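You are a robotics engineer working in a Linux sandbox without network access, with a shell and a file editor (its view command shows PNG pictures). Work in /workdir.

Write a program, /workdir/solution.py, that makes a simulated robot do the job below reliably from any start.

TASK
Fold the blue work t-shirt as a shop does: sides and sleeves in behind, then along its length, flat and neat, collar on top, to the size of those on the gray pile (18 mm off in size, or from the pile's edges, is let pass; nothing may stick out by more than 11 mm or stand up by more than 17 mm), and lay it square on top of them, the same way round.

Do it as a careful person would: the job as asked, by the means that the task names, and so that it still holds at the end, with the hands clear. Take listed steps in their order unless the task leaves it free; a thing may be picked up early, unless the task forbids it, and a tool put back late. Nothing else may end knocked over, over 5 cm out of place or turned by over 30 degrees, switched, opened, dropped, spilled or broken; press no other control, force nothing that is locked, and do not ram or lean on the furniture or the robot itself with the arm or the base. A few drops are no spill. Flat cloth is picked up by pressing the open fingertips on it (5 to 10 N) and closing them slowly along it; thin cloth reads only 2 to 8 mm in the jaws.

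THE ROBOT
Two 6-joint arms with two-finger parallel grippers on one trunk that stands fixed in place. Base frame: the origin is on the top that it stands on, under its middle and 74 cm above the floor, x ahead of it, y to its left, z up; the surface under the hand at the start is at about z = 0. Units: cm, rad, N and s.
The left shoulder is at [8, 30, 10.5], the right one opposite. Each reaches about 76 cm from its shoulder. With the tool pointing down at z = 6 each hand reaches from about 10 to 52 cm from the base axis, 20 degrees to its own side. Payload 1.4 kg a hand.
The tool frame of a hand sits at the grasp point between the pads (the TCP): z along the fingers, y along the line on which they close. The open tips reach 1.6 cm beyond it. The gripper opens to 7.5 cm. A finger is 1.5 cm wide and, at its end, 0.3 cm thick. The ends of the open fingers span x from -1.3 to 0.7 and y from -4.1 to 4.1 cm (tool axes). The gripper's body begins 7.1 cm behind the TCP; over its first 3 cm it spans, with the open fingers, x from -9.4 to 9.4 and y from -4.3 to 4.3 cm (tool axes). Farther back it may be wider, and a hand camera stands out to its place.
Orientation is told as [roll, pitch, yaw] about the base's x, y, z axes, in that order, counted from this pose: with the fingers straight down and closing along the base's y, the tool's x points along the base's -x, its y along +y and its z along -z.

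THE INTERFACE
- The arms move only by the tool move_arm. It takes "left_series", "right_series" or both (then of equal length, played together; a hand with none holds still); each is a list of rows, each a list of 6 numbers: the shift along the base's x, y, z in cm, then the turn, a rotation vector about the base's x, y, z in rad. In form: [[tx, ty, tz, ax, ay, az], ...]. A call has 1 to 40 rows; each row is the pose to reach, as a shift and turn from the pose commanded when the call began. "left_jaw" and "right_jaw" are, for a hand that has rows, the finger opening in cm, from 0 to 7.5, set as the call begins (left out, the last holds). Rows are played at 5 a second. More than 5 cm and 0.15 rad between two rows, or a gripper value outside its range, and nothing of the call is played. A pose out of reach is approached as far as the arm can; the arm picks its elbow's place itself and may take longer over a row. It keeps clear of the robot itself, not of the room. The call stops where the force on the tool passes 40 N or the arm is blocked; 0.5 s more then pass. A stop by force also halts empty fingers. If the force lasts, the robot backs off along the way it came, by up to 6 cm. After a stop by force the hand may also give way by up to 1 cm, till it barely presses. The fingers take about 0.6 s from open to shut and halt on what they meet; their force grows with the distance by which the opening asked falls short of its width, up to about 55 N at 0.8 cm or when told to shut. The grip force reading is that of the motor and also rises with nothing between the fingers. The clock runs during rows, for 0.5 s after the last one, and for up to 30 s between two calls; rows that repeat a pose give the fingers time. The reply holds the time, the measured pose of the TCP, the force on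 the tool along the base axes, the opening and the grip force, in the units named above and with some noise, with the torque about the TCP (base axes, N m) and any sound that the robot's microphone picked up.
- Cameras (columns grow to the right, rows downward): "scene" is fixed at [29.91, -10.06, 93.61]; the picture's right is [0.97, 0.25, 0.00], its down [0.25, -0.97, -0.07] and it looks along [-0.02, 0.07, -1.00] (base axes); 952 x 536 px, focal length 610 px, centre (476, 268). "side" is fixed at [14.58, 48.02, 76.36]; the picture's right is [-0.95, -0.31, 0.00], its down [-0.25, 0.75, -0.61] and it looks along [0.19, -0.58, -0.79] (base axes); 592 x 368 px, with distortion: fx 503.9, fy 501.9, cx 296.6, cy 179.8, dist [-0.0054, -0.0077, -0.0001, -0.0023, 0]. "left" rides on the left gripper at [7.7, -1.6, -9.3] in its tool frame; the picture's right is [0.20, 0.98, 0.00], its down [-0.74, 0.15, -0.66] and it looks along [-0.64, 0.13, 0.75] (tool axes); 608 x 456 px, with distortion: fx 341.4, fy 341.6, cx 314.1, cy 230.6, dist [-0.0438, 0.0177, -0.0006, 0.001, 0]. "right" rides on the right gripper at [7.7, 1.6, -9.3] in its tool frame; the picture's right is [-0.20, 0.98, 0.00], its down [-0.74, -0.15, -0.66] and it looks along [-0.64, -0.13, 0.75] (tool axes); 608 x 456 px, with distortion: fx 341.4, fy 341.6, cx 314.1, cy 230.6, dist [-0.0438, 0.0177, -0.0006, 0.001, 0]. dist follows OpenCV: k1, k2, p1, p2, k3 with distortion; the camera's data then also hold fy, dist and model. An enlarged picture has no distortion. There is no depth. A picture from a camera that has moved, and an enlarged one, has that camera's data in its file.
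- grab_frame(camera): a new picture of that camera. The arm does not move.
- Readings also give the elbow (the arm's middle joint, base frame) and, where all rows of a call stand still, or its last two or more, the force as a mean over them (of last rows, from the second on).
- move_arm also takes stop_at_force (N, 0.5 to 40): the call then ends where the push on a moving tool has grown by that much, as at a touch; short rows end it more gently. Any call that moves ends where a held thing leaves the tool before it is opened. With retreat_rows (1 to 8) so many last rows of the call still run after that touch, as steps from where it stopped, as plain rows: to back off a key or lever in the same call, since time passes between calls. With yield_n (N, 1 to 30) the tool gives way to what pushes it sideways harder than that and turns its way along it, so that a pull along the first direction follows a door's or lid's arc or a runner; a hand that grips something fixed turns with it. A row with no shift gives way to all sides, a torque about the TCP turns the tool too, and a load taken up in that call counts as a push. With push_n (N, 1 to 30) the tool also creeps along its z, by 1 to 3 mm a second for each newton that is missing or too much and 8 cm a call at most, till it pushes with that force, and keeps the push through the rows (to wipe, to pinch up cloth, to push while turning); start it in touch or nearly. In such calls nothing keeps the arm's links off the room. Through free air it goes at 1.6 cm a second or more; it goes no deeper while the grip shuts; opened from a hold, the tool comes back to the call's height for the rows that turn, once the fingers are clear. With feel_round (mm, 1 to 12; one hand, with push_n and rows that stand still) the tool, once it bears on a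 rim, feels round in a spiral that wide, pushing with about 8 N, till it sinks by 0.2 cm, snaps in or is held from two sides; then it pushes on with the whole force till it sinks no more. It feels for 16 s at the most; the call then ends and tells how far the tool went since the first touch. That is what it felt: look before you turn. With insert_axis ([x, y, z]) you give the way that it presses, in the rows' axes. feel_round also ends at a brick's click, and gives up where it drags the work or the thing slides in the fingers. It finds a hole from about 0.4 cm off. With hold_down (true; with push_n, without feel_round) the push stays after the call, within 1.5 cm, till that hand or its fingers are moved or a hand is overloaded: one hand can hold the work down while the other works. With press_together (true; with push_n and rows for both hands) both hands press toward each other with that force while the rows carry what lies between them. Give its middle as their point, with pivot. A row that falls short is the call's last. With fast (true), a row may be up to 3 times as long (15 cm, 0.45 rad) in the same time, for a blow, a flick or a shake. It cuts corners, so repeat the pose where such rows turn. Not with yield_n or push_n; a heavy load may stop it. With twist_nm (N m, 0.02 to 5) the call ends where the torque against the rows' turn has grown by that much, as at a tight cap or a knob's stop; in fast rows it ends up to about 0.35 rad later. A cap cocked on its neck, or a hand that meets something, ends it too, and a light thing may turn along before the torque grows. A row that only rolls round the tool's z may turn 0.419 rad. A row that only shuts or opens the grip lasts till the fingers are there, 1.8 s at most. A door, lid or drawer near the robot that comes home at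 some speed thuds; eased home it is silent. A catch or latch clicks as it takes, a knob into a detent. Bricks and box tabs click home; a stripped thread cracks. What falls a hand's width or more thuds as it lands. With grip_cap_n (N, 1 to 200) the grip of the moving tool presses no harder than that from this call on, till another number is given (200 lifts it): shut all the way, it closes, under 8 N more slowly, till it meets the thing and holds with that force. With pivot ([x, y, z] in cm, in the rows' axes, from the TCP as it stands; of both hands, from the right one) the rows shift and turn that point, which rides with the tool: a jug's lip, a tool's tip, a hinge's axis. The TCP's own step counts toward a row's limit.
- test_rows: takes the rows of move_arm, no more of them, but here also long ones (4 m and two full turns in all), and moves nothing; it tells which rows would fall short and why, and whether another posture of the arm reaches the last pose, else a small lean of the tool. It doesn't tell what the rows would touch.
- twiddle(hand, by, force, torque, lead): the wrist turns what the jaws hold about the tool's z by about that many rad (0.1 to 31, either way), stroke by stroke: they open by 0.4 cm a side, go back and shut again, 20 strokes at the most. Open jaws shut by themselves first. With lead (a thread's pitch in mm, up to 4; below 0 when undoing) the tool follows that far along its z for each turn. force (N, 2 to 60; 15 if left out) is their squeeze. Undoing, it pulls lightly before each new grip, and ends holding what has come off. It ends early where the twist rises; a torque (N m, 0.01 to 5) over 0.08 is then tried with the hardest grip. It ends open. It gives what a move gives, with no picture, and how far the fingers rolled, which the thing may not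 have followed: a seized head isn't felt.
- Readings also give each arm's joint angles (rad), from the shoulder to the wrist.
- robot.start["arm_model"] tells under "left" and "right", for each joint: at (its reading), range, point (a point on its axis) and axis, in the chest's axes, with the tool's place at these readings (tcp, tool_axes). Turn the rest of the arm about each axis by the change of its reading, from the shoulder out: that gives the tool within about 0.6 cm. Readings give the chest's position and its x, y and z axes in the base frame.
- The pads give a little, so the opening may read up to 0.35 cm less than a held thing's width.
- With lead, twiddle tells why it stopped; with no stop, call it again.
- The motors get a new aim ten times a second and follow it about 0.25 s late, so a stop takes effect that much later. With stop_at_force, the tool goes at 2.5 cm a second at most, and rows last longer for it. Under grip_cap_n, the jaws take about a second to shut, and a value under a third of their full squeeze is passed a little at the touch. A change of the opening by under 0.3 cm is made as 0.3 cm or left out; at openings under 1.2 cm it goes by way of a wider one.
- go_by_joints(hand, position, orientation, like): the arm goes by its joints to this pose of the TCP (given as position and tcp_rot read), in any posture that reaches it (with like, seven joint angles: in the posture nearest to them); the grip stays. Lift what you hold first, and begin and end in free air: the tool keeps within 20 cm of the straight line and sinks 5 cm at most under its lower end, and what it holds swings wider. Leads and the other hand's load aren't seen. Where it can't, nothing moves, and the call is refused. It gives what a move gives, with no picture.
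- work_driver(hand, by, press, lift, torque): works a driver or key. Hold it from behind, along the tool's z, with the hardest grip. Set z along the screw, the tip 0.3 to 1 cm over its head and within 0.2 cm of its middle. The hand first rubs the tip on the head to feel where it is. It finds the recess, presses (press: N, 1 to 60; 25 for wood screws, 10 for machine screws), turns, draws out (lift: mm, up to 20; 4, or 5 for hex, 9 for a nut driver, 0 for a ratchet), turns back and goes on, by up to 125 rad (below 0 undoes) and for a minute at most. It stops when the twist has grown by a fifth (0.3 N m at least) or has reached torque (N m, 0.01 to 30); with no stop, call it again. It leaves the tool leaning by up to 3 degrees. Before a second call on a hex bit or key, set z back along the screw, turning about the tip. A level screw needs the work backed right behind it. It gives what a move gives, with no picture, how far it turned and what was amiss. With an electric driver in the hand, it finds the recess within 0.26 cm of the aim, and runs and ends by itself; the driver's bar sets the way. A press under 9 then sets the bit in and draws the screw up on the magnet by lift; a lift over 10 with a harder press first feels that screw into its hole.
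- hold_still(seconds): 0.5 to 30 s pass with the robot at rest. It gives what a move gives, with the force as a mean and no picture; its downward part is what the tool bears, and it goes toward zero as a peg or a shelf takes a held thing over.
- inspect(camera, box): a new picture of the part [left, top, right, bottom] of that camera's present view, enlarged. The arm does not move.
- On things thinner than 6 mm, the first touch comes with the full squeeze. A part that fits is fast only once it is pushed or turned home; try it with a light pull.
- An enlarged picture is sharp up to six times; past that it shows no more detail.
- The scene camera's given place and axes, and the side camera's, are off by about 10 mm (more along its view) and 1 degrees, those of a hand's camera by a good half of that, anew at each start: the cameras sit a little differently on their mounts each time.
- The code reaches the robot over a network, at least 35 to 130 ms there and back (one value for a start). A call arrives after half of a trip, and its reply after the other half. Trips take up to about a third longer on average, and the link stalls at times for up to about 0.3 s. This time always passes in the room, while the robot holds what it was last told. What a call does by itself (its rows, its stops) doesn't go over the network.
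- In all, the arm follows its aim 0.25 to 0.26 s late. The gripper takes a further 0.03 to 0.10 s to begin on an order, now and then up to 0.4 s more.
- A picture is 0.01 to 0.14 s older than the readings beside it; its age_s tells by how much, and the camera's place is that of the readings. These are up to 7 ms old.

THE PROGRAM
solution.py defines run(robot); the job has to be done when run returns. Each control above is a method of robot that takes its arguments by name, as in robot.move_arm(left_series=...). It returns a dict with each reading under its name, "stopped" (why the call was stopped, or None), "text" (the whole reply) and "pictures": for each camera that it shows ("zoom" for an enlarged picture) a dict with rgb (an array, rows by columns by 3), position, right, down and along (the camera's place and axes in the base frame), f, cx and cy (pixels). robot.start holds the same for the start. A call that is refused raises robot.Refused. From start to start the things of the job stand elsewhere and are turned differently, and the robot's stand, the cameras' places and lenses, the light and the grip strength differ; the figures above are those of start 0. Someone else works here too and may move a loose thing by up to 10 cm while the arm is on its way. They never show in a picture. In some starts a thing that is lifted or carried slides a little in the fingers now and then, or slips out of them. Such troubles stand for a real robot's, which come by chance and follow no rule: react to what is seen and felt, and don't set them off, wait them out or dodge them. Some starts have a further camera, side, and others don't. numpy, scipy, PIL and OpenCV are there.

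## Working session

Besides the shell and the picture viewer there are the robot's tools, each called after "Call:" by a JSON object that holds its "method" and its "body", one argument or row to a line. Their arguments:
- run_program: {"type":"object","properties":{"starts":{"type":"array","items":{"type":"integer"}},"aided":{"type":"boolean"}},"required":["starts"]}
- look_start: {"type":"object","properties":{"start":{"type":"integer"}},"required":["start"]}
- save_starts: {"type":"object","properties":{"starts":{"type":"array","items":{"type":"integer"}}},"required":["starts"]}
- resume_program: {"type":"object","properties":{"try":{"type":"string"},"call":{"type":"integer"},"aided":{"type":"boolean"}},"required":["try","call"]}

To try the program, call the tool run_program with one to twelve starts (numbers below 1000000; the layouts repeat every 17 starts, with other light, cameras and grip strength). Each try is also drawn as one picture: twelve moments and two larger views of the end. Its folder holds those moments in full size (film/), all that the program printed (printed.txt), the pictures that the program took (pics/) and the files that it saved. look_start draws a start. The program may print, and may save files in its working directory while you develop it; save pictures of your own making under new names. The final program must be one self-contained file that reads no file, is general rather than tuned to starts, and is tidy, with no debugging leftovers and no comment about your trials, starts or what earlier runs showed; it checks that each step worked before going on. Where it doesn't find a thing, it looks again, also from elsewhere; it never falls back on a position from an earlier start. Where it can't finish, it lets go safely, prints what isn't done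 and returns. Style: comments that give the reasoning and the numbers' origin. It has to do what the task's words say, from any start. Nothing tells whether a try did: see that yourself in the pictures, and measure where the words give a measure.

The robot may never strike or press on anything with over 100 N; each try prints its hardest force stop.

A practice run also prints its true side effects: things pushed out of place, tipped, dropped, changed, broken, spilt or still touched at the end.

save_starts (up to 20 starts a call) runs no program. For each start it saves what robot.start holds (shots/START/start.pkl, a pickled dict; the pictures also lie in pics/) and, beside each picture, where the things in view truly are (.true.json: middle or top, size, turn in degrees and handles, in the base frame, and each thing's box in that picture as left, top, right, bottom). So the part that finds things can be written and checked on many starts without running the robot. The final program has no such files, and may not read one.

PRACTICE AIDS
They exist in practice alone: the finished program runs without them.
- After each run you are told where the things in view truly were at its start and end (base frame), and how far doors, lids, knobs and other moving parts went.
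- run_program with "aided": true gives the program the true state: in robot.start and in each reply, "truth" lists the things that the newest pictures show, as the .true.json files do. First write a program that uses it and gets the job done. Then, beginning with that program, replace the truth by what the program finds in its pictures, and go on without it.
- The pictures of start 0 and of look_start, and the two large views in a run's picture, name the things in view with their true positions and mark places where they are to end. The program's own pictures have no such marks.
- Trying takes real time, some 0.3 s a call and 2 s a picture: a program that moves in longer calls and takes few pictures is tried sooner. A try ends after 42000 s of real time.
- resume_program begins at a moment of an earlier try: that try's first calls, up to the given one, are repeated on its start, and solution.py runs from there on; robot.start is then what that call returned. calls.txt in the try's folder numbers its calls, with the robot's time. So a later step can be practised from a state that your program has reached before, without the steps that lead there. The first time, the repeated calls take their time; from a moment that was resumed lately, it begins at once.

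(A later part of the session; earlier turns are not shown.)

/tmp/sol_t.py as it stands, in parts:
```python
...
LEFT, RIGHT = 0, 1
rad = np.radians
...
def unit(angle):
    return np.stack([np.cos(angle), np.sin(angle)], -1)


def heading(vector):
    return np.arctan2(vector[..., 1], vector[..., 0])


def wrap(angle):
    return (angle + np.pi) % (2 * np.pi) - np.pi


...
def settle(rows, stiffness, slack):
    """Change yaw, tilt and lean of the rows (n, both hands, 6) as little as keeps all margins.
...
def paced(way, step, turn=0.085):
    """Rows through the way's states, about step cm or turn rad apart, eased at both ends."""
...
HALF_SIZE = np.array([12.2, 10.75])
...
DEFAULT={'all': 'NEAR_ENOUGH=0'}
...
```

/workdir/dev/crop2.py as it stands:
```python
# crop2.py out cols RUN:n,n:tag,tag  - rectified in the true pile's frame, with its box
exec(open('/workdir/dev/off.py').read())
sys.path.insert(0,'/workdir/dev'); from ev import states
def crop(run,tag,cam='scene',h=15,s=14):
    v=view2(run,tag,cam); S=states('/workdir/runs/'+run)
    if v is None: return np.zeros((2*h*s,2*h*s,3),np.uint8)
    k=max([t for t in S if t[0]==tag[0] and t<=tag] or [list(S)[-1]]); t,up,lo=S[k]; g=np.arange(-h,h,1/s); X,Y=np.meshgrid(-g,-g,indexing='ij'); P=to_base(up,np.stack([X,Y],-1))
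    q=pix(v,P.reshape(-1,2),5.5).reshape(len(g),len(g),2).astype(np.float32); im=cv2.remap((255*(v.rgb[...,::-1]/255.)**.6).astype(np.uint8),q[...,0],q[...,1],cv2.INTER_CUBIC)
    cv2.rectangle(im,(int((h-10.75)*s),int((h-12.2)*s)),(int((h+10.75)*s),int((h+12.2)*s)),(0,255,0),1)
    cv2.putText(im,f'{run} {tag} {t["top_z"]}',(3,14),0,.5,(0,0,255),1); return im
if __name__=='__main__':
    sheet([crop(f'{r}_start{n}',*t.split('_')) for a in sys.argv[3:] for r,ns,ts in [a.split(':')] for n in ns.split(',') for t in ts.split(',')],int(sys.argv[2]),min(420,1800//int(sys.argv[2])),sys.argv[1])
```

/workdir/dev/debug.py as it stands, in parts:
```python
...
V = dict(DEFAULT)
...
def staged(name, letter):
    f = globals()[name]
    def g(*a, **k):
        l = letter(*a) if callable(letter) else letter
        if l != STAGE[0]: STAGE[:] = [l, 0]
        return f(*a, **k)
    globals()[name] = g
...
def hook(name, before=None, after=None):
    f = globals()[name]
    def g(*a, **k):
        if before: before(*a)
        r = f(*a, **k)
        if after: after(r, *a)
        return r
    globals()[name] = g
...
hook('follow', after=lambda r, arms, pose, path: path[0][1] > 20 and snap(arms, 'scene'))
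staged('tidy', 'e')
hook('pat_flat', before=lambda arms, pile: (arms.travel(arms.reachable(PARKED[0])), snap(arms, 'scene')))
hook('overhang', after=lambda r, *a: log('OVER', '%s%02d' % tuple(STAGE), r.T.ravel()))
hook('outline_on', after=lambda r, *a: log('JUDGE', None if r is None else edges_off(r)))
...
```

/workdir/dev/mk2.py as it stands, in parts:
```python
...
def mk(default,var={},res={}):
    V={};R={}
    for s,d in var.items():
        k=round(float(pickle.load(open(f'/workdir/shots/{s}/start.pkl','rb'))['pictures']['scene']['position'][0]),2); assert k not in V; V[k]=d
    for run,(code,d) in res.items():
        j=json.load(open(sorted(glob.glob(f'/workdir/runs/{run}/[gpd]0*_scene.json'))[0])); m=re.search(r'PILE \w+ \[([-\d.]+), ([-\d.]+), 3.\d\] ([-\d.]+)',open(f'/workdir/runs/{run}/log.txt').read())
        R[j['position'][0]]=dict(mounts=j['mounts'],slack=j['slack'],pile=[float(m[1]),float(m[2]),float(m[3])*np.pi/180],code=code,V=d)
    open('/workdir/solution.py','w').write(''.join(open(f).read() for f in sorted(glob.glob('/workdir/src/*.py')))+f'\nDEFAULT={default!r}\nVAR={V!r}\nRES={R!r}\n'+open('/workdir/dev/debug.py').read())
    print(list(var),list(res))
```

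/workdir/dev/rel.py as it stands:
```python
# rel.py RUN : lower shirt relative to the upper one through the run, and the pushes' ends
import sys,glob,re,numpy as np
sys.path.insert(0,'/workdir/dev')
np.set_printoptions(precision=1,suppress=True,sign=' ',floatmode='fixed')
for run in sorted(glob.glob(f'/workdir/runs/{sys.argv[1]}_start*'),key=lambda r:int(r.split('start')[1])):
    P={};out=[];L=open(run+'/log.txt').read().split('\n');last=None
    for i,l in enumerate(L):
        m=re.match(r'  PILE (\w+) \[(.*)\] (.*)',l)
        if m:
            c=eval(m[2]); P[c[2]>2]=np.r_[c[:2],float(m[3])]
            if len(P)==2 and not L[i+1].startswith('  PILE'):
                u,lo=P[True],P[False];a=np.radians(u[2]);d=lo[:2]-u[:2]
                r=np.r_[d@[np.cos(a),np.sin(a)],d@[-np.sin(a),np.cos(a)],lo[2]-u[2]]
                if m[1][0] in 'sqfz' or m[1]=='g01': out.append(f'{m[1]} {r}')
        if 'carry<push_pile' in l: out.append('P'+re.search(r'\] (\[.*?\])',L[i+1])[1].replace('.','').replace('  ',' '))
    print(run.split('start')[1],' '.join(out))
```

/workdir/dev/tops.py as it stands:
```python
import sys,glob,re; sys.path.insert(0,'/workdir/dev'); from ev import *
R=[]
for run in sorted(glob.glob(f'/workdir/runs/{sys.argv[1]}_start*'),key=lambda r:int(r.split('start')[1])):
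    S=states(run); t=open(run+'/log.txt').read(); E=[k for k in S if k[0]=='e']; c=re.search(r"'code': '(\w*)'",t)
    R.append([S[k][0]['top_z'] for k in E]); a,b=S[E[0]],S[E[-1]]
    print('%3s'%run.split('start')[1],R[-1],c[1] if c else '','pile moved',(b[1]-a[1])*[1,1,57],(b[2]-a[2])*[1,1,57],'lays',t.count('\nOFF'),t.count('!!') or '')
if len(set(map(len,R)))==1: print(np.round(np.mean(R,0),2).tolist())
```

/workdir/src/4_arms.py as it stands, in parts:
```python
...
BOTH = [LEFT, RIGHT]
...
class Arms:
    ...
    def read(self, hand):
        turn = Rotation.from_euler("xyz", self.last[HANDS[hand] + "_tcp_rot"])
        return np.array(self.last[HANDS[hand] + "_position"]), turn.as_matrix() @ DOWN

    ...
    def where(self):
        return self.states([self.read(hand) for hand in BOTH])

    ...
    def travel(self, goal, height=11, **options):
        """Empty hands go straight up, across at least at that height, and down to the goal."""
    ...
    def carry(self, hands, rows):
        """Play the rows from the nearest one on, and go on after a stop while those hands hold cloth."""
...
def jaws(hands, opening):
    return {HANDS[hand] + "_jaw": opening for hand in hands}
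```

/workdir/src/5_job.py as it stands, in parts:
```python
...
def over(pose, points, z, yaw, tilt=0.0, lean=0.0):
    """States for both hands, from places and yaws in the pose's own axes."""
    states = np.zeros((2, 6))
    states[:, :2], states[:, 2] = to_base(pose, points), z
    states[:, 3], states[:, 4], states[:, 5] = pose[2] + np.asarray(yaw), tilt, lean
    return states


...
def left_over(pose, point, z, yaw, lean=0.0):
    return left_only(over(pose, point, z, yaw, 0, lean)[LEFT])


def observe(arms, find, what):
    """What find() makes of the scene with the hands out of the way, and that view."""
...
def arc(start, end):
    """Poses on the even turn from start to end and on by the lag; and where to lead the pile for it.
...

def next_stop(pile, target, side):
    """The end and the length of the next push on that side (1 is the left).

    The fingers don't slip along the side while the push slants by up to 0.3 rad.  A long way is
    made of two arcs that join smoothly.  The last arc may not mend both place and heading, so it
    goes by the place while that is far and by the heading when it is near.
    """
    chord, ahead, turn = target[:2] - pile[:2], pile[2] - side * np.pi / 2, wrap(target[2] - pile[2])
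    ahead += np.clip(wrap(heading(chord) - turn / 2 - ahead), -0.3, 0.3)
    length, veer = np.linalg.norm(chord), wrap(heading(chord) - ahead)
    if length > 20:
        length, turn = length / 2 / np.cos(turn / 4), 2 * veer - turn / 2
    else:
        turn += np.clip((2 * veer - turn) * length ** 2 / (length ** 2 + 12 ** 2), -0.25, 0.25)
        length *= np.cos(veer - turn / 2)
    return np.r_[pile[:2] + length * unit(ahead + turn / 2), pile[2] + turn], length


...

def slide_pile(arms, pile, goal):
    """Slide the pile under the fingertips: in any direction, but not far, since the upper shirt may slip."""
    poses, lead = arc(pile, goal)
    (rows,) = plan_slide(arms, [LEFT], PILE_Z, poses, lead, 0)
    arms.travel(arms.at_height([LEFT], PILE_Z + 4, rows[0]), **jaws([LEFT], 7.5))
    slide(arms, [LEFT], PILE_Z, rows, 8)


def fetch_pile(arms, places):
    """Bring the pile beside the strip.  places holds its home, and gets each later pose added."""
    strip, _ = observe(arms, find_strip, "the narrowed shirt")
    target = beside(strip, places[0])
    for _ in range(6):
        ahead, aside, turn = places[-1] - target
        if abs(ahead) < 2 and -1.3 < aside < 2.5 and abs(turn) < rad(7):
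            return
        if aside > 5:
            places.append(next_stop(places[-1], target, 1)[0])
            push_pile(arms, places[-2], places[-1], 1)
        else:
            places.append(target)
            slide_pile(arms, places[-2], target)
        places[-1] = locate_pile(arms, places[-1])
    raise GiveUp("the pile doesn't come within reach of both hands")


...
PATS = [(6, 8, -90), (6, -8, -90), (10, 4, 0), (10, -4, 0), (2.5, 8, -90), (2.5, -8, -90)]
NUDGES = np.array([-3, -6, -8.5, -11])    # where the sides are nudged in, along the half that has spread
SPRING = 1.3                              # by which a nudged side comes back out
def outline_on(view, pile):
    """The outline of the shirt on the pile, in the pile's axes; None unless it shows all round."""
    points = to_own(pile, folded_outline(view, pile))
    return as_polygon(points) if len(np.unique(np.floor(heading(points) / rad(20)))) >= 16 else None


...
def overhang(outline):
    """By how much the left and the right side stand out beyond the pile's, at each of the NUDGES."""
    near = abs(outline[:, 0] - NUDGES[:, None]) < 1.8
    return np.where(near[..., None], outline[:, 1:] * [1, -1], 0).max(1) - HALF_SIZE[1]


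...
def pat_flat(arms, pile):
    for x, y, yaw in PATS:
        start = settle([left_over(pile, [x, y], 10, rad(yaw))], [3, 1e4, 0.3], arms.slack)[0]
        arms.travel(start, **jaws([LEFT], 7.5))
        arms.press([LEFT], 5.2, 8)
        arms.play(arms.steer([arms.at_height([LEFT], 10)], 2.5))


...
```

```bash
cd /workdir; timeout 120 python3 dev/tops.py 036; python3 dev/rel.py 036; for n in 0 1 2 4 6 7 8 9 10 12 13 15; do echo "== $n"; grep -E 'BACK|OFF|OVER|TEXT' runs/036_start$n/log.txt | tr '\n' ';' | tr -s ' ' | cut -c1-760; grep JUDGE runs/036_start$n/log.txt | tail -1; done
```

```text
  0 [7.8, 7.8, 7.5, 7.5]  pile moved [ 0.0  0.0  0.0] [-0.1  0.0  0.0] lays 1 
  1 [8.5, 8.5, 7.3, 7.7]  pile moved [ 0.0  0.0  0.0] [ 0.0  0.0  0.0] lays 2 1
  2 [8.1, 8.0, 7.3, 7.4]  pile moved [ 0.1 -0.6  3.0] [ 0.0 -0.6  2.0] lays 1 
  4 [8.0, 8.0, 7.8, 7.8]  pile moved [-0.2 -0.3  1.0] [-0.1 -0.4  2.0] lays 1 
  6 [8.3, 8.3, 7.1, 7.6, 7.6]  pile moved [ 0.0  0.0  0.0] [ 0.0  0.0  0.0] lays 1 
  7 [7.9, 7.9, 7.0, 7.8]  pile moved [ 0.0  0.7 -3.0] [ 0.0  0.9 -3.0] lays 1 1
  8 [8.2, 8.1, 7.1, 7.1, 8.1]  pile moved [ 0.2 -0.3  1.0] [ 0.1 -0.4  0.0] lays 2 
  9 [8.2, 8.2, 7.2, 7.5, 8.0]  pile moved [ 0.0  0.1 -1.0] [ 0.2  0.1 -1.0] lays 2 
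 10 [8.2, 8.2, 7.1, 7.4, 7.5]  pile moved [ 0.0  0.1 -1.0] [ 0.0  0.2 -1.0] lays 2 
 12 [8.5, 8.5, 7.7, 7.8]  pile moved [-0.1 -0.1  0.0] [ 0.0 -0.1  0.0] lays 1 
 13 [8.4, 8.4, 7.9, 7.9]  pile moved [ 0.0  0.0 -1.0] [ 0.0  0.0  0.0] lays 2 
 15 [8.4, 8.4, 7.4, 7.8]  pile moved [ 0.0  0.0  0.0] [-0.1  0.0  0.0] lays 1 
0 s01 [-1.0  0.2 -2.0] P[ 84  1 -18] q02 [-0.7  0.2 -2.0] P[ 87  1 -19] g01 [-0.6 -0.1 -2.0] P[-94 -0 -18] f01 [-0.8  0.6 -2.0] P[-99 -1 -20] f02 [-0.9  0.6 -2.0]
1 s01 [-1.3 -0.9 -3.0] P[ 97  1 -19] q02 [-1.1 -0.7 -2.0] P[102  0 -20] P[ 83  0 -19] P[-83  2 -10] f01 [ -4.2 -12.7 -10.0] P[-72  1 -16] f02 [-0.8 -0.4 -2.0]
2 s01 [-1.3 -0.8 -3.0] P[ 85  0 -18] q02 [-0.9 10.8  4.0] P[ 72 -0 -19] g01 [-0.8  0.1  0.0] P[-93 -0 -19] f01 [-0.9  0.7 -1.0] P[-89 -1 -20] f02 [-0.9  0.4 -1.0]
4 s01 [-0.9  0.3 -3.0] P[ 86  0 -19] q02 [-0.6  0.6 -2.0] P[ 87  0 -20] g01 [-0.6  0.6 -3.0] P[-95 -0 -18] f01 [-0.8  1.0 -3.0] P[-96 -1 -20] f02 [-0.9  1.0 -3.0]
6 s01 [-0.8 -0.6 -3.0] P[ 89  1 -20] g01 [-0.9 -0.1 -1.0] P[-113  -1 -19] f01 [-0.7 -0.6 -2.0]
7 s01 [-1.3 -0.9 -3.0] P[ 98  1 -20] q02 [-1.3 -0.7 -1.0] P[ 72 -0 -20] g01 [-0.9  0.1 -1.0] P[-81  1 -14] f01 [-1.4 -0.6 -1.0] P[-75 -0 -19] f02 [-1.5 -0.8  0.0] P[-77 -1 -20] f03 [-1.4 -0.7 -1.0]
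8 s01 [-0.9 -0.4 -2.0] P[ 90 -1 -19] q02 [-1.0  0.3  0.0] P[ 73 -0 -20] g01 [-0.6  0.7  0.0] P[-88 -0 -17] f01 [-0.9  0.8  0.0] P[-68  2 -15] f02 [-1.3  0.2  0.0] P[-68  1 -18] f03 [-1.4  0.1  1.0]
9 s01 [-1.0  0.2 -3.0] P[ 86  1 -19] q02 [-1.0 -0.4 -1.0] P[ 87  0 -19] g01 [-1.1 -0.4 -1.0] P[-91 -1 -18] f01 [-0.8  0.2 -1.0] P[-96 -1 -20] f02 [-0.9  0.6 -1.0]
10 s01 [-0.9 -0.8 -3.0] P[ 77  0 -19] q02 [-1.1  0.4 -1.0] P[ 91  1 -20] g01 [-1.0 -0.2 -1.0] P[-104  -1 -19] f01 [-1.1 -0.0 -1.0] P[-104  -1 -20] f02 [-1.0 -0.0 -1.0]
12 s01 [-1.4 -1.0 -3.0] P[ 96  1 -20] q02 [-1.3 -0.9 -2.0] P[ 82  1 -20] g01 [-0.8 -0.0 -1.0] P[-85  1 -13] f01 [-1.0 -0.3 -2.0] P[-74 -0 -19] f02 [-1.2 -0.7 -2.0] P[-77 -0 -20] f03 [-1.2 -0.7 -1.0]
13 s01 [-0.9  0.2 -3.0] P[ 86  0 -18] q02 [-0.7  0.3 -2.0] P[ 87  1 -20] P[-94 -0 -18] f01 [-0.8  0.8 -3.0] P[-96 -1 -19] f02 [-0.8  0.9 -3.0]
15 s01 [-0.9  0.0 -3.0] P[ 86 -0 -16] q02 [-1.0 -0.0 -3.0] P[ 82  1 -20] g01 [-0.8 -0.1 -3.0] P[-93 -1 -19] f01 [-0.9  0.3 -2.0] P[-95 -1 -19] f02 [-1.0  0.7 -3.0]
== 0
BACK 1 [ 2.59 25.09] -6;BACK 1 [ 1.66 14.55] 1;OFF h01 [-0.02 0.34 -0.03];OVER e01 [ 0.56 0.85 0.85 -0.76 -0.58 -0.31 -0.16 -0.02];OVER e03 [ 0.46 0.67 0.67 -0.73 -0.59 -0.45 -0.35 -0.06];OVER e04 [ 0.02 0.14 0.07 -1.01 -0.59 -0.54 -0.21 -0.21];BACK -1 [ 1.15 -23.29] 11;BACK -1 [ 0.83 -12.02] 3;BACK -1 [ 0.37 -0.2 ] -2;BACKOK True;
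JUDGE [-0.22 -0.21  0.5   0.14]
== 1
BACK 1 [ 1.48 29.39] 22;BACK 1 [ 3.72 18.4 ] 15; !! TEXT ['stopped in row 4 (left hand): the force on the tool passed its limit at 40 N (the readings are from after the stop); the commanded pose is now the measured one'];OFF h01 [-0.29 1.72 -0.08];OFF h02 [-0.19 -0.28 -0.04];OVER e01 [ 0.2 0.46 0.46 0.15 0.29 0.64 0.67 -0.51];OVER e03 [ 0.35 0.35 0.13 -0.08 0.08 -0.2 -0.35 -0.85];OVER e04 [ 0.08 0.17 0.17 -0.03 -0.51 -0.59 -0.55 -0.85];BACK -1 [-11.58 -26.71] -22;BACK -1 [ -4.72 -14.82] -14;BACK -1 [-1.09 -0.27] -2;BACKOK True;
JUDGE [-0.22 -0.16  0.77  0.17]
== 2
BACK 1 [ 6.45 23.88] 10;BACK 1 [ 6.86 12.43] 3;OFF h01 [ 0.39 0.2 -0.01];OVER e01 [ 1.14 1.28 1.11 -0.67 -0.16 0.07 0.07 -0.3 ];OVER e03 [ 0.78 0.78 0.31 -1.15 -0.06 -0.06 -0.11 -0.34];OVER e04 [ 0.16 0.18 -0.18 -1.27 0.1 0.16 -0.14 -0.29];BACK -1 [-10.14 -22.08] -9;BACK -1 [ -6.96 -11.46] -16;BACK -1 [-3.28 -0.17] -11;BACKOK True;
JUDGE [-0.54  0.16  0.31  0.18]
== 4
BACK 1 [ 2.83 24.7 ] -3;BACK 1 [ 2.44 12.55] 3;OFF h01 [-0.64 0.73 -0.04];OVER e01 [ 1.08 1.4 1.58 1.17 -1.04 -0.53 -0.09 -0.12];OVER e03 [ 0.55 0.59 0.56 -0.23 -0.64 -0.24 -0.23 -0.23];OVER e04 [-0.33 -0.31 -0.33 -0.64 -0.84 -0.82 -0.58 -0.58];BACK -1 [ -0.83 -24.74] 3;BACK -1 [ -0.02 -13.21] -5;BACK -1 [ 0.65 -0.84] -6;BACKOK True;
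JUDGE [ 0.62 -0.58 -0.66 -0.31]
== 6
BACK 1 [-0.98 7.45] -18;OFF h01 [ 0.67 -0.61 0.01];OVER e01 [-1.12 -0.61 -0.36 -1.37 0.29 0.93 0.93 0.89];OVER e03 [-0.77 -0.34 -0.34 -2.75 0.45 0.8 0.8 0.76];OVER e04 [-1.59 -1.27 -1.27 -1.41 0.13 0.42 0.65 -0.37];BACK -1 [ 2.61 -7.33] 20;BACK -1 [ 1.58 -0.18] -5;BACKOK True;
JUDGE [-0.84 -0.23  0.54 -1.47]
== 7
BACK 1 [ 2.54 27.23] 23;BACK 1 [ 5.94 15.06] 15; !! TEXT ['stopped in row 3 (left hand): the force on the tool passed its limit at 40 N (the readings are from after the stop); the commanded pose is now the measured one'];OFF h01 [ 0.11 -0.25 0. ];OVER e01 [0.77 1. 1.27 0.49 1.37 1.67 1.66 1.6 ];OVER e03 [ 0.83 0.99 0.99 -0.96 0.95 1.04 1.08 1.08];OVER e04 [ 0.02 -0.5 -0.53 -1.15 -0.01 0.1 0.1 -0.07];BACK -1 [-12.09 -24.02] -22;BACK -1 [ -7.09 -13.6 ] -11;BACK -1 [-3.13 -1.07] -6;BACK -1 [-3.03 -0.37] -7;BACKOK True;
JUDGE [-0.02  0.1   0.54  0.22]
== 8
BACK 1 [ 3.66 27.46] 31;BACK 1 [ 5.77 13.81] 9;OFF h01 [ 0.71 -1.67 -0. ];OFF h02 [0.23 0.14 0.14];OVER e01 [ 0.36 0.23 -0.04 -1.14 1.26 1.47 1.88 1.21];OVER e03 [ 0. -0.69 -1.06 -1.47 1.62 2.01 2.12 1.14];OVER e04 [-0.55 -0.8 -1.21 -2.2 1.06 1.38 1.66 1. ];BACK -1 [-16.99 -21.89] -30;BACK -1 [ -9.46 -12.37] -31;BACK -1 [-3.04 -0.9 ] -10;BACK -1 [-2.92 -0.21] -11;BACKOK True;
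JUDGE [-0.31 -0.    0.8   0.06]
== 9
BACK 1 [-0.18 26.73] -3;BACK 1 [-0.24 15.03] 5;OFF h01 [0.52 0.95 0.01];OFF h02 [ 0.24 -0.13 -0.02];OVER e01 [ 0.17 0.39 0.24 -1.1 1.44 1.64 2.09 2.09];OVER e03 [ 0.3 0.47 0.28 -1.12 1.32 1.32 1.69 1.69];OVER e04 [-0.19 -0. -0. -1.47 0.73 0.81 0.63 0.45];BACK -1 [ 1.74 -25.16] 9;BACK -1 [ 1.27 -13.16] 4;BACK -1 [ 0.43 -0.54] 2;BACKOK True;
JUDGE [-0.12  0.3   0.69 -0.11]
== 10
BACK 1 [-2.3 24.44] -21;BACK 1 [-3.87 13.12] -7;OFF h01 [ 1.03 -1.78 0.03];OFF h02 [ 0.25 -0.01 -0.01];OVER e01 [ 0.67 0.87 0.86 -0.21 0.42 0.8 0.8 0.13];OVER e03 [ 0.33 0.63 0.63 -0.82 0.32 0.74 0.74 0.72];OVER e04 [-0.27 -0.2 -0.2 -0.89 0.31 0.44 0.53 0.53];BACK -1 [ 9.76 -22.16] 20;BACK -1 [ 6.24 -10.94] 8;BACK -1 [4.39 0.77] 6;BACKOK True;
JUDGE [-0.06  0.1   0.51 -0.18]
== 12
BACK 1 [ 0.32 25.76] 18;BACK 1 [ 3.49 13.27] 12;OFF h01 [0.57 0.08 0.05];OVER e01 [-0.23 0.47 0.24 -1.39 0.06 0.21 0.16 -0.58];OVER e03 [ 0.06 0.25 0.2 -2.93 0.14 0.2 0.05 -0.72];OVER e04 [-0.85 -0.82 -1.07 -3.04 -0.38 -0.3 -0.33 -0.9 ];BACK -1 [ -7.56 -24.63] -18;BACK -1 [ -3.36 -14.02] -12;BACK -1 [-1.83 -1.52] -3;BACK -1 [-1.75 -0.77] -6;BACKOK True;
JUDGE [-0.65 -0.3   0.39 -0.75]
== 13
BACK 1 [ 3.66 24.34] -3;BACK 1 [ 3.15 14.6 ] 3;OFF h01 [ 0.24 -0.71 0.07];OFF h02 [-0.32 -0.11 0.05];OVER e01 [ 0.15 0.27 0.26 -0.55 1.03 1.03 1.2 1.2 ];OVER e03 [ 0.13 0.2 0.17 -0.54 0.51 0.56 0.56 0.51];OVER e04 [ 0.02 0.02 0.02 -0.61 0.07 -0.01 -0.01 -0.01];BACK -1 [ -1.53 -24.19] 4;BACK -1 [ -1.08 -12.5 ] 0;BACK -1 [-0.74 -0.49] -2;BACKOK True;
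JUDGE [ 0.41  0.07 -0.5   0.02]
== 15
BACK 1 [ 6.43 28.86] -3;BACK 1 [ 4.86 14.78] 5;OFF h01 [ 0.65 -0.22 -0.02];OVER e01 [ 0.57 0.7 0.62 -1.44 0.83 0.83 0.53 -0.98];OVER e03 [ 0.27 0.31 0.31 -2.84 0.55 0.37 0.37 -0.73];OVER e04 [-0.76 -0.44 -0.72 -2.82 -0.08 -0.47 -0.76 -0.91];BACK -1 [ -4.15 -28.84] 5;BACK -1 [ -3.62 -15.56] 0;BACK -1 [-1.45 -1.42] -3;BACKOK True;
JUDGE [-0.81 -0.05  0.71 -0.44]
```

```bash
cd /workdir; grep -B6 -A5 'TEXT' runs/036_start{1,7}/log.txt | grep -v 'right \[' | cut -c18-190; timeout 100 python3 dev/crop2.py /tmp/m.png 5 036:7,8,9,6:e01,e02,e03,e04,e05; timeout 200 python3 dev/shape.py 036 e01,e02,e03,e04 e04
```

```text
og.txt-BACK 1 [ 3.72 18.4 ] 15
og.txt-[61] q travel<push_pile<fetch_pile n=12 t=115.3 real=946 
og.txt-     left [44.66 46.4   2.36] [102.  -0. -20.] err [-0.23 -0.04  0.36] F [-3.7, -2.2, 0.5] w 7.49
og.txt-[62] q carry<push_pile<fetch_pile n=20 t=116.6 real=947 
og.txt-     left [44.92 45.45  0.68] [102.   0. -20.] err [ 0.14 19.48 -5.32] F [-2.3, -2.6, 0.4] w 7.49
og.txt:     !! TEXT ['stopped in row 4 (left hand): the force on the tool passed its limit at 40 N (the readings are from after the stop); the commanded pose is now the meas
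og.txt-[63] q carry<push_pile<fetch_pile n=18 t=120.8 real=952 
og.txt-     left [44.75 26.12  5.38] [ 83.   0. -19.] err [-0.03  0.15 -0.62] F [4.7, 0.6, -0.1] w 7.49
og.txt-[64] q travel<locate_pile<g n=13 t=124.2 real=954 
og.txt-     left [17.39 56.77 14.  ] [60. -0.  4.] err [ 0.39 -0.23  0.  ] F [-0.8, -2.9, -2.0] w 0.0

og.txt-pile [ 45.09  13.1  -13.45]
og.txt-[65] q travel<slide_pile<fetch_pile n=14 t=127.3 real=986 
og.txt-     left [45.59 15.49  8.21] [-13.  -0.   0.] err [ 0.03 -0.08  0.11] F [5.3, -1.8, 1.1] w 7.46
og.txt-[66] q go<press<slide n=3 t=128.7 real=988 
og.txt-     left [45.43 15.47  4.11] [-13.  -0.  -1.] err [-0.13 -0.09  0.71] F [-0.1, 0.4, -0.1] w 7.46
og.txt:     !! TEXT ['stopped in row 3 (left hand): the force on the tool passed its limit at 40 N (the readings are from after the stop); the commanded pose is now the meas
og.txt-[67] q go<press<slide n=1 t=129.5 real=989 
og.txt-     left [45.6  15.44  3.63] [-13.  -0.   0.] err [ 0.17 -0.03  1.01] F [2.9, -1.6, 5.7] w 7.46
og.txt-[68] q slide<slide_pile<fetch_pile n=5 t=131.2 real=992 
og.txt-     left [41.01 16.06  3.76] [-2. -1.  6.] err [ 2.36 -0.09  1.39] F [6.2, -1.0, 7.9] w 7.46
w8 w3 w-3 w-8 | L W | stick back right front left | top
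gray [ 19.1  20.1  20.6  20.9  23.6  20.9   1.0   1.0   0.8   0.6]
e01 [ 18.6  20.0  21.8  22.8  24.4  23.0   1.2   1.2   1.4   1.3   8.2] sd [ 0.8  0.7  0.7  0.2]
e02 [ 18.7  20.0  21.3  21.6  24.4  21.9   1.2   1.0   1.4   1.0   8.2] sd [ 0.8  0.8  0.8  0.2]
e03 [ 18.9  20.2  21.8  22.3  24.4  22.5   1.1   1.1   1.3   1.2   7.4] sd [ 0.7  0.6  0.7  0.3]
   0 [ 19.6  20.4  20.5  20.8  24.5  21.0   0.9   0.6   1.1   1.0   7.5] 
   1 [ 19.1  20.1  21.1  21.1  25.1  21.4   1.0   0.7   1.2   1.0   7.7] 
   2 [ 19.2  20.6  21.7  21.2  24.0  21.8   0.8   0.8   1.4   1.1   7.4] 
   4 [ 18.0  19.5  20.3  20.1  24.6  20.4   1.2   0.5   1.3   0.9   7.8] 
   6 [ 18.1  18.9  20.0  20.7  24.4  20.8   1.2   1.2   1.6   0.9   7.6] 
   7 [ 19.5  21.0  21.2  21.0  24.4  22.2   1.3   1.1   0.9   1.1   7.8] 
   8 [ 19.1  21.0  21.7  21.9  24.8  22.9   1.3   1.3   1.6   1.0   7.1] 
   9 [ 20.4  21.4  22.0  21.7  24.5  22.1   1.1   0.8   1.5   0.8   7.5] 
  10 [ 19.1  20.3  21.4  21.8  24.6  21.8   1.1   1.0   1.3   0.7   7.4] 
  12 [ 17.7  19.0  20.2  20.0  24.1  20.4   1.2   1.0   1.2   0.8   7.8] 
  13 [ 19.1  20.8  21.5  21.6  24.2  21.6   1.2   0.8   1.0   0.6   7.9] 
  15 [ 18.8  20.0  20.7  20.2  24.5  21.1   1.2   0.8   1.5   1.2   7.8] 
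e04 [ 19.0  20.2  21.0  21.0  24.5  21.5   1.1   0.9   1.3   0.9   7.6] sd [ 0.7  0.6  0.7  0.2]
```

View /tmp/m.png

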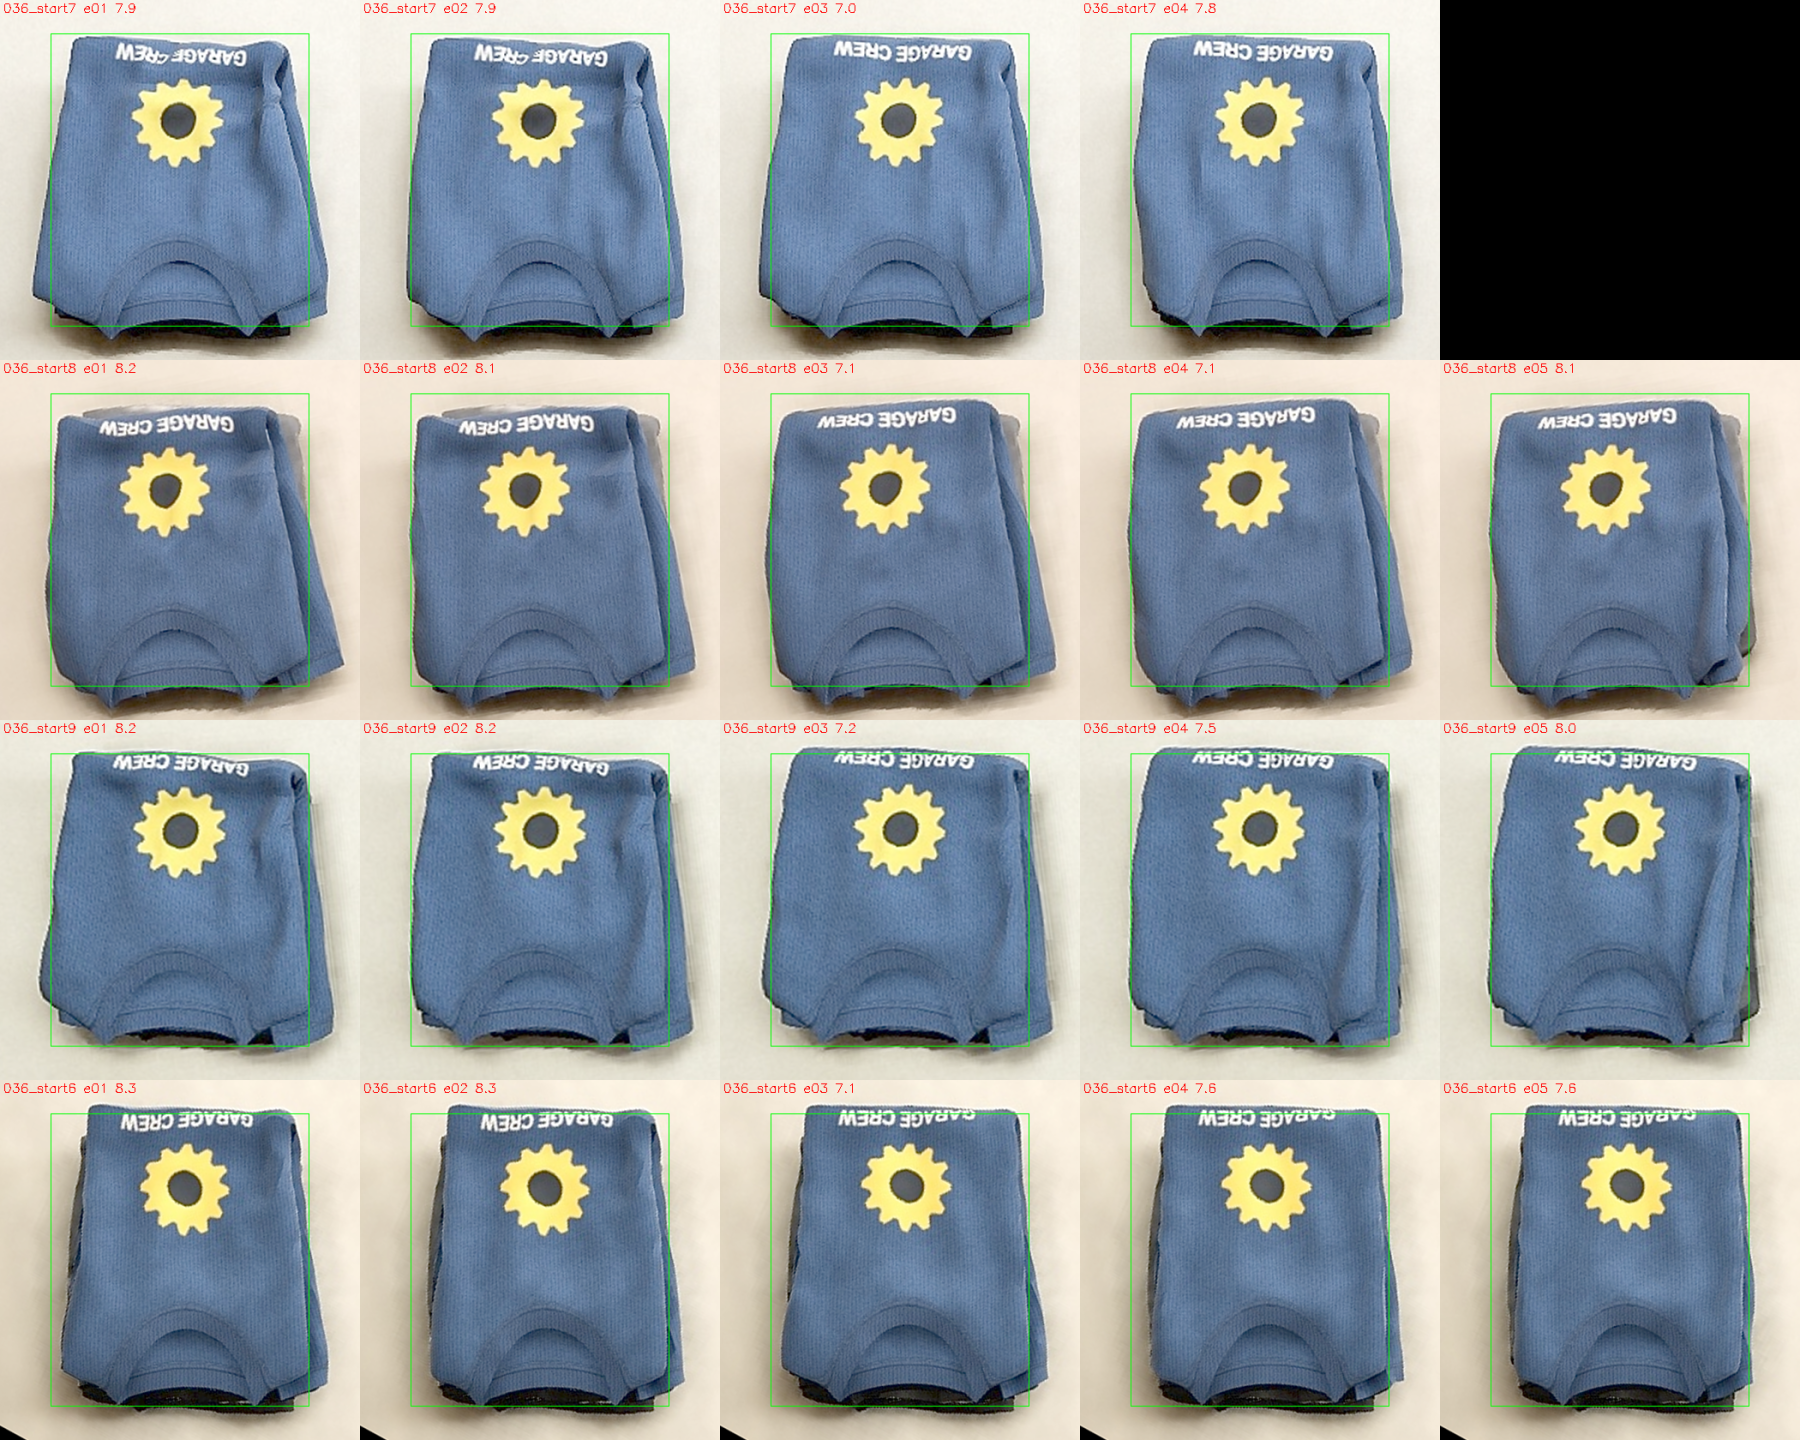

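```bash
cd /workdir; cp -r src old/src036; python3 - <<'E'
f='/workdir/src/5_job.py'; s=open(f).read()
def rep(a,b):
    global s
    assert s.count(a)==1,a; s=s.replace(a,b)
def between(a,b,new):
    global s
    i=s.index(a); j=s.index(b,i); s=s[:i]+new+s[j:]
between('def next_stop','def slide_pile','''def next_stop(pile, target, side, swing=np.inf):
    """The end and the length of the next push on that side (1 is the left), straight away from it.

    A long way is made of two arcs that join smoothly; the first turns up to swing more than its
    half.  The last arc can't mend both place and heading, so it goes by the place while that is far
    and by the heading when it is near.
    """
    chord, ahead = target[:2] - pile[:2], pile[2] - side * np.pi / 2
    length, veer, turn = np.linalg.norm(chord), wrap(heading(chord) - ahead), wrap(target[2] - pile[2])
    if length > 20:
        length, turn = length / 2 / np.cos(turn / 4), turn / 2 + np.clip(2 * veer - turn, -swing, swing)
    else:
        turn += np.clip((2 * veer - turn) * length ** 2 / (length ** 2 + 12 ** 2), -0.25, 0.25)
        length *= np.cos(veer - turn / 2)
    return np.r_[pile[:2] + length * unit(ahead + turn / 2), pile[2] + turn], length


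def push_pile(arms, pile, goal, side):
    """Push the lower shirt by that side, with both fingers just above the table; the rest rides on it."""
    poses, lead = arc(pile, goal)

    def outside_of(pose, gap, z):
        place = [0.6 * lead[0] - 0.5, side * (HALF_SIZE[1] + 0.5 + gap)]
        return left_over(pose, place, z, side * np.pi / 2, rad(-18))

    way = [outside_of(pile, 3.3, 2), outside_of(pile, 2.8, 0.65), *(outside_of(pose, 0, 0.65) for pose in poses),
           outside_of(poses[-1], 2, 1.5), outside_of(poses[-1], 2.8, 6)]
    rows = settle(paced(way, 1.7), [3, 10, 0.6], arms.slack)
    arms.travel(rows[0], 12, **jaws([LEFT], 7.5))
    arms.carry([], rows)


''')
rep('''        if aside > 5:
            places.append(next_stop(places[-1], target, 1)[0])''','''        if aside > 5:    # a wider swing would take the hand so far out that it couldn't lean its tips in
            places.append(next_stop(places[-1], target, 1, swing=0.4)[0])''')
open(f,'w').write(s)

f='/workdir/dev/debug.py'; s=open(f).read()
between("staged('tidy', 'e')","hook('overhang'",'''def x_nudge(arms, pile, places, reaches, z, tilt):
    apart = np.array([14, 14])
    way = [(places[0], apart, 9), *((x, half, z) for x, reach in zip(places, reaches) for half in (apart, reach, reach, apart - 1)), (places[-1], apart, 9)]
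    way = [over(pile, [[x, left], [x, -right]], h, 0, rad([-tilt, tilt])) for x, (left, right), h in way]
    rows = settle(paced(way, 1.0), [3, 3, 0.6], arms.slack)
    arms.travel(rows[0], **jaws(BOTH, 0)); arms.carry([], rows)
def x_tidy(arms, pile):
    global PATS
    look = lambda: observe(arms, lambda view: outline_on(view, pile), "the shirt on the pile")[0]
    outline = look(); extra = np.zeros((len(NUDGES), 2))
    for step in V['finish']:
        if step[0] == 'N':
            _, above, gain, add, z, tilt = step; out = overhang(outline); active = out > above
            extra += gain * np.clip(out, 0, 1) * active + add
            reaches = HALF_SIZE[1] + np.where(active, -SPRING - extra, np.maximum(out, -1) + 0.8); w = active.any(1)
            if w.any(): x_nudge(arms, pile, NUDGES[w], reaches[w], z, tilt)
        else: PATS = step[1]; pat_flat(arms, pile)
        outline = look()
    overhang(outline)
    return outline
if 'finish' in DEFAULT: tidy = x_tidy
staged('tidy', 'e')
''')
open(f,'w').write(s)
E
cat > /tmp/mk.py <<'E'
import sys; sys.path.insert(0,'/workdir/dev'); from mk2 import mk
E_=lambda x,y=8:[(x,y,-90),(x,-y,-90)]
FRONT=E_(6)+[(10,4,0),(10,-4,0)]+E_(2.5)
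N=lambda above=.1,gain=0,add=0,z=4.5,tilt=4:('N',above,gain,add,z,tilt)
A=[N(),N(0,1),('P',FRONT),N(.25),('P',E_(-4)),N(.25,0,-.3)]
B=[('P',FRONT+E_(-4)),N(),N(.25,1),('P',E_(-5,5)),('P',E_(-7,8)),N(.25,0,-.3)]
C=[N(.1,0,.9,5.2,55),('P',FRONT),N(.1,1,0,5.0,55),('P',E_(-4)),N(.25,0,-.9),('P',E_(-7,8))]
VAR={n:dict(finish=[A,B,C][i%3],code='%d%d'%(i%3==1,i%3==2)) for i,n in enumerate([0,1,2,4,6,7,8,9,10,12,15,13])}
if __name__=='__main__':
    mk(dict(finish=A),VAR,{}); print({n:v['code'] for n,v in VAR.items()})
E
cp /tmp/mk.py dev/mk037.py; python3 /tmp/mk.py;  (timeout 350 python3 dev/fake3.py 2 1 > /tmp/o1 2>&1 &  timeout 350 python3 dev/fake3.py 8 10 > /tmp/o2 2>&1; wait); cat /tmp/o1 /tmp/o2 | sed 's/JUDGE \[[^]]*\] //g' | cut -c1-420; grep -A2 -E 'carry<x_nudge' /tmp/f2/log.txt | cut -c1-150 | head -8; python3 dev/ev.py 036 'z01' | cut -c1-220
```

```text
[0, 1, 2, 4, 6, 7, 8, 9, 10, 12, 15, 13] []
{0: '00', 1: '10', 2: '01', 4: '00', 6: '10', 7: '01', 8: '00', 9: '10', 10: '01', 12: '00', 15: '10', 13: '01'}
Done: the folded shirt lies on the pile.
2 t 331 cpu 9.4 BESIDE [39.5  13.48 -3.  ] strip [ 38.98 -17.52   3.87] BACK 1 [ 7.42 24.26] 10 BACK 1 [ 6.89 10.87] -17 BACK -1 [-12.28 -22.2 ] -8 BACK -1 [ -5.74 -10.82] -56 BACK -1 [0.47 0.86] -1 BACKOK True
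Not done: folding the shirt and laying it square on the pile (the blue shirt is not to be seen).
1 t 59 cpu 2.5
Not done: folding the shirt and laying it square on the pile (the blue shirt is not to be seen).
8 t 59 cpu 2.3
Done: the folded shirt lies on the pile.
10 t 327 cpu 9.4 BESIDE [38.   13.51 -3.  ] strip [ 39.02 -17.49   4.08] BACK 1 [-3.14 24.71] -19 BACK 1 [-3.73 11.75] 16 BACK -1 [ 11.4  -21.92] 16 BACK -1 [  4.41 -11.25] 48 BACK -1 [-0.48  0.42] -6 BACKOK True
[91] e carry<x_nudge<x_tidy n=45 t=174.6 real=6 
     left [30.49 28.02  9.  ] [ -1. -54.   2.] err [-0.  0.  0.] F [-0.2, 0.5, -0.7] w 0
     right [29.8   0.03  9.  ] [-1. 55.  0.] err [-0.  0.  0.] F [-0.1, -0.5, -0.7] w 0
--
[122] e carry<x_nudge<x_tidy n=48 t=235.9 real=8 
     left [30.49 28.02  9.  ] [ -1. -54.   2.] err [-0.  0.  0.] F [-0.2, 0.5, -0.7] w 0
     right [29.8   0.03  9.  ] [-1. 55.  0.] err [-0.  0.  0.] F [-0.1, -0.5, -0.7] w 0
--
  0 z01 sh [-11.4  11.4] [-11.6 -10.5] fold [ 11.3   9.7] [11.7 -9.0] neck [-10.3   0.6] hem [-12.6 -13.1] c [ 0.6  0.3] a  0.1 top 7.4 | home 1.0 1.1  -2 lo [-0.9  0.6] -2
  1 z01 sh [-12.1  11.5] [ -9.9 -10.3] fold [ 11.7   9.3] [11.6 -9.9] neck [-10.0   1.2] hem [-11.9 -10.5] c [ 1.4  0.0] a  0.2 top 7.6 | home 1.2 0.6  -3 lo [-0.8 -0.4] -2
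  2 z01 sh [-11.2  10.2] [-11.3  -9.6] fold [ 11.7  10.1] [11.4 -8.7] neck [-10.5   0.1] hem [-12.0 -11.9] c [ 0.6  0.9] a  0.3 top 7.3 | home 3.2 2.7  -9 lo [-0.9  0.4] -1
  4 z01 sh [-9.9 12.8] [-12.4  -9.0] fold [ 11.0   9.1] [ 9.8 -8.7] neck [-12.0   2.4] hem [-13.3 -11.5] c [-0.5  1.1] a -4.9 top 7.8 | home 1.7 1.1  -3 lo [-0.9  1.0] -3
  6 z01 sh [-9.9  9.4] [-10.4 -10.4] fold [ 12.5   8.4] [11.6 -9.2] neck [-10.4   0.2] hem [-11.9 -10.4] c [ 1.3 -0.2] a -0.9 top 7.6 | home 1.6 1.7  -4 lo [-0.7 -0.6] -2
  7 z01 sh [-11.0   8.7] [-10.6 -12.2] fold [ 11.3   9.2] [11.3 -9.2] neck [-11.5   0.1] hem [-12.4 -11.9] c [ 0.2 -0.3] a  2.7 top 7.7 | home 2.7 3.0 -10 lo [-1.4 -0.7] -1
  8 z01 sh [-12.5   9.9] [-11.7  -9.2] fold [  9.9  10.3] [10.4 -7.7] neck [-12.4   1.1] hem [-12.4 -13.4] c [-0.6  1.1] a  2.3 top 8.0 | home 1.7 2.0 -12 lo [-1.4  0.1] 1
  9 z01 sh [-10.3  10.4] [-11.5 -10.8] fold [ 12.0   9.0] [ 10.7 -10.6] neck [-10.8   0.7] hem [-12.8 -11.3] c [ 0.8 -0.3] a -2.5 top 7.6 | home 0.6 0.6  -2 lo [-0.9  0.6] -1
 10 z01 sh [-11.7  10.5] [-11.4 -11.1] fold [ 10.9   9.6] [11.3 -7.7] neck [-11.0  -1.7] hem [-13.4 -12.8] c [-0.1  0.5] a  2.1 top 7.3 | home 5.0 5.0   5 lo [-1.0 -0.0] -1
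 12 z01 sh [-9.3  9.7] [-10.6 -10.1] fold [ 12.4   8.4] [11.2 -8.4] neck [-10.0  -0.5] hem [-12.2 -10.3] c [ 1.1  0.3] a -1.5 top 7.8 | home 1.9 1.7  -6 lo [-1.2 -0.7] -1
 13 z01 sh [-11.7  10.9] [-11.7 -10.7] fold [ 11.7  10.0] [10.8 -7.9] neck [-11.9   2.3] hem [-12.2 -12.0] c [ 0.2  0.3] a  0.7 top 7.8 | home 0.9 0.6  -2 lo [-0.8  0.9] -3
 15 z01 sh [-9.7 10.2] [-10.1  -9.9] fold [ 12.7   8.1] [11.5 -9.5] neck [-10.6   0.0] hem [-11.3  -9.6] c [ 1.2 -0.1] a -2.2 top 7.7 | home 2.1 1.7  -2 lo [-1.0  0.7] -3
```

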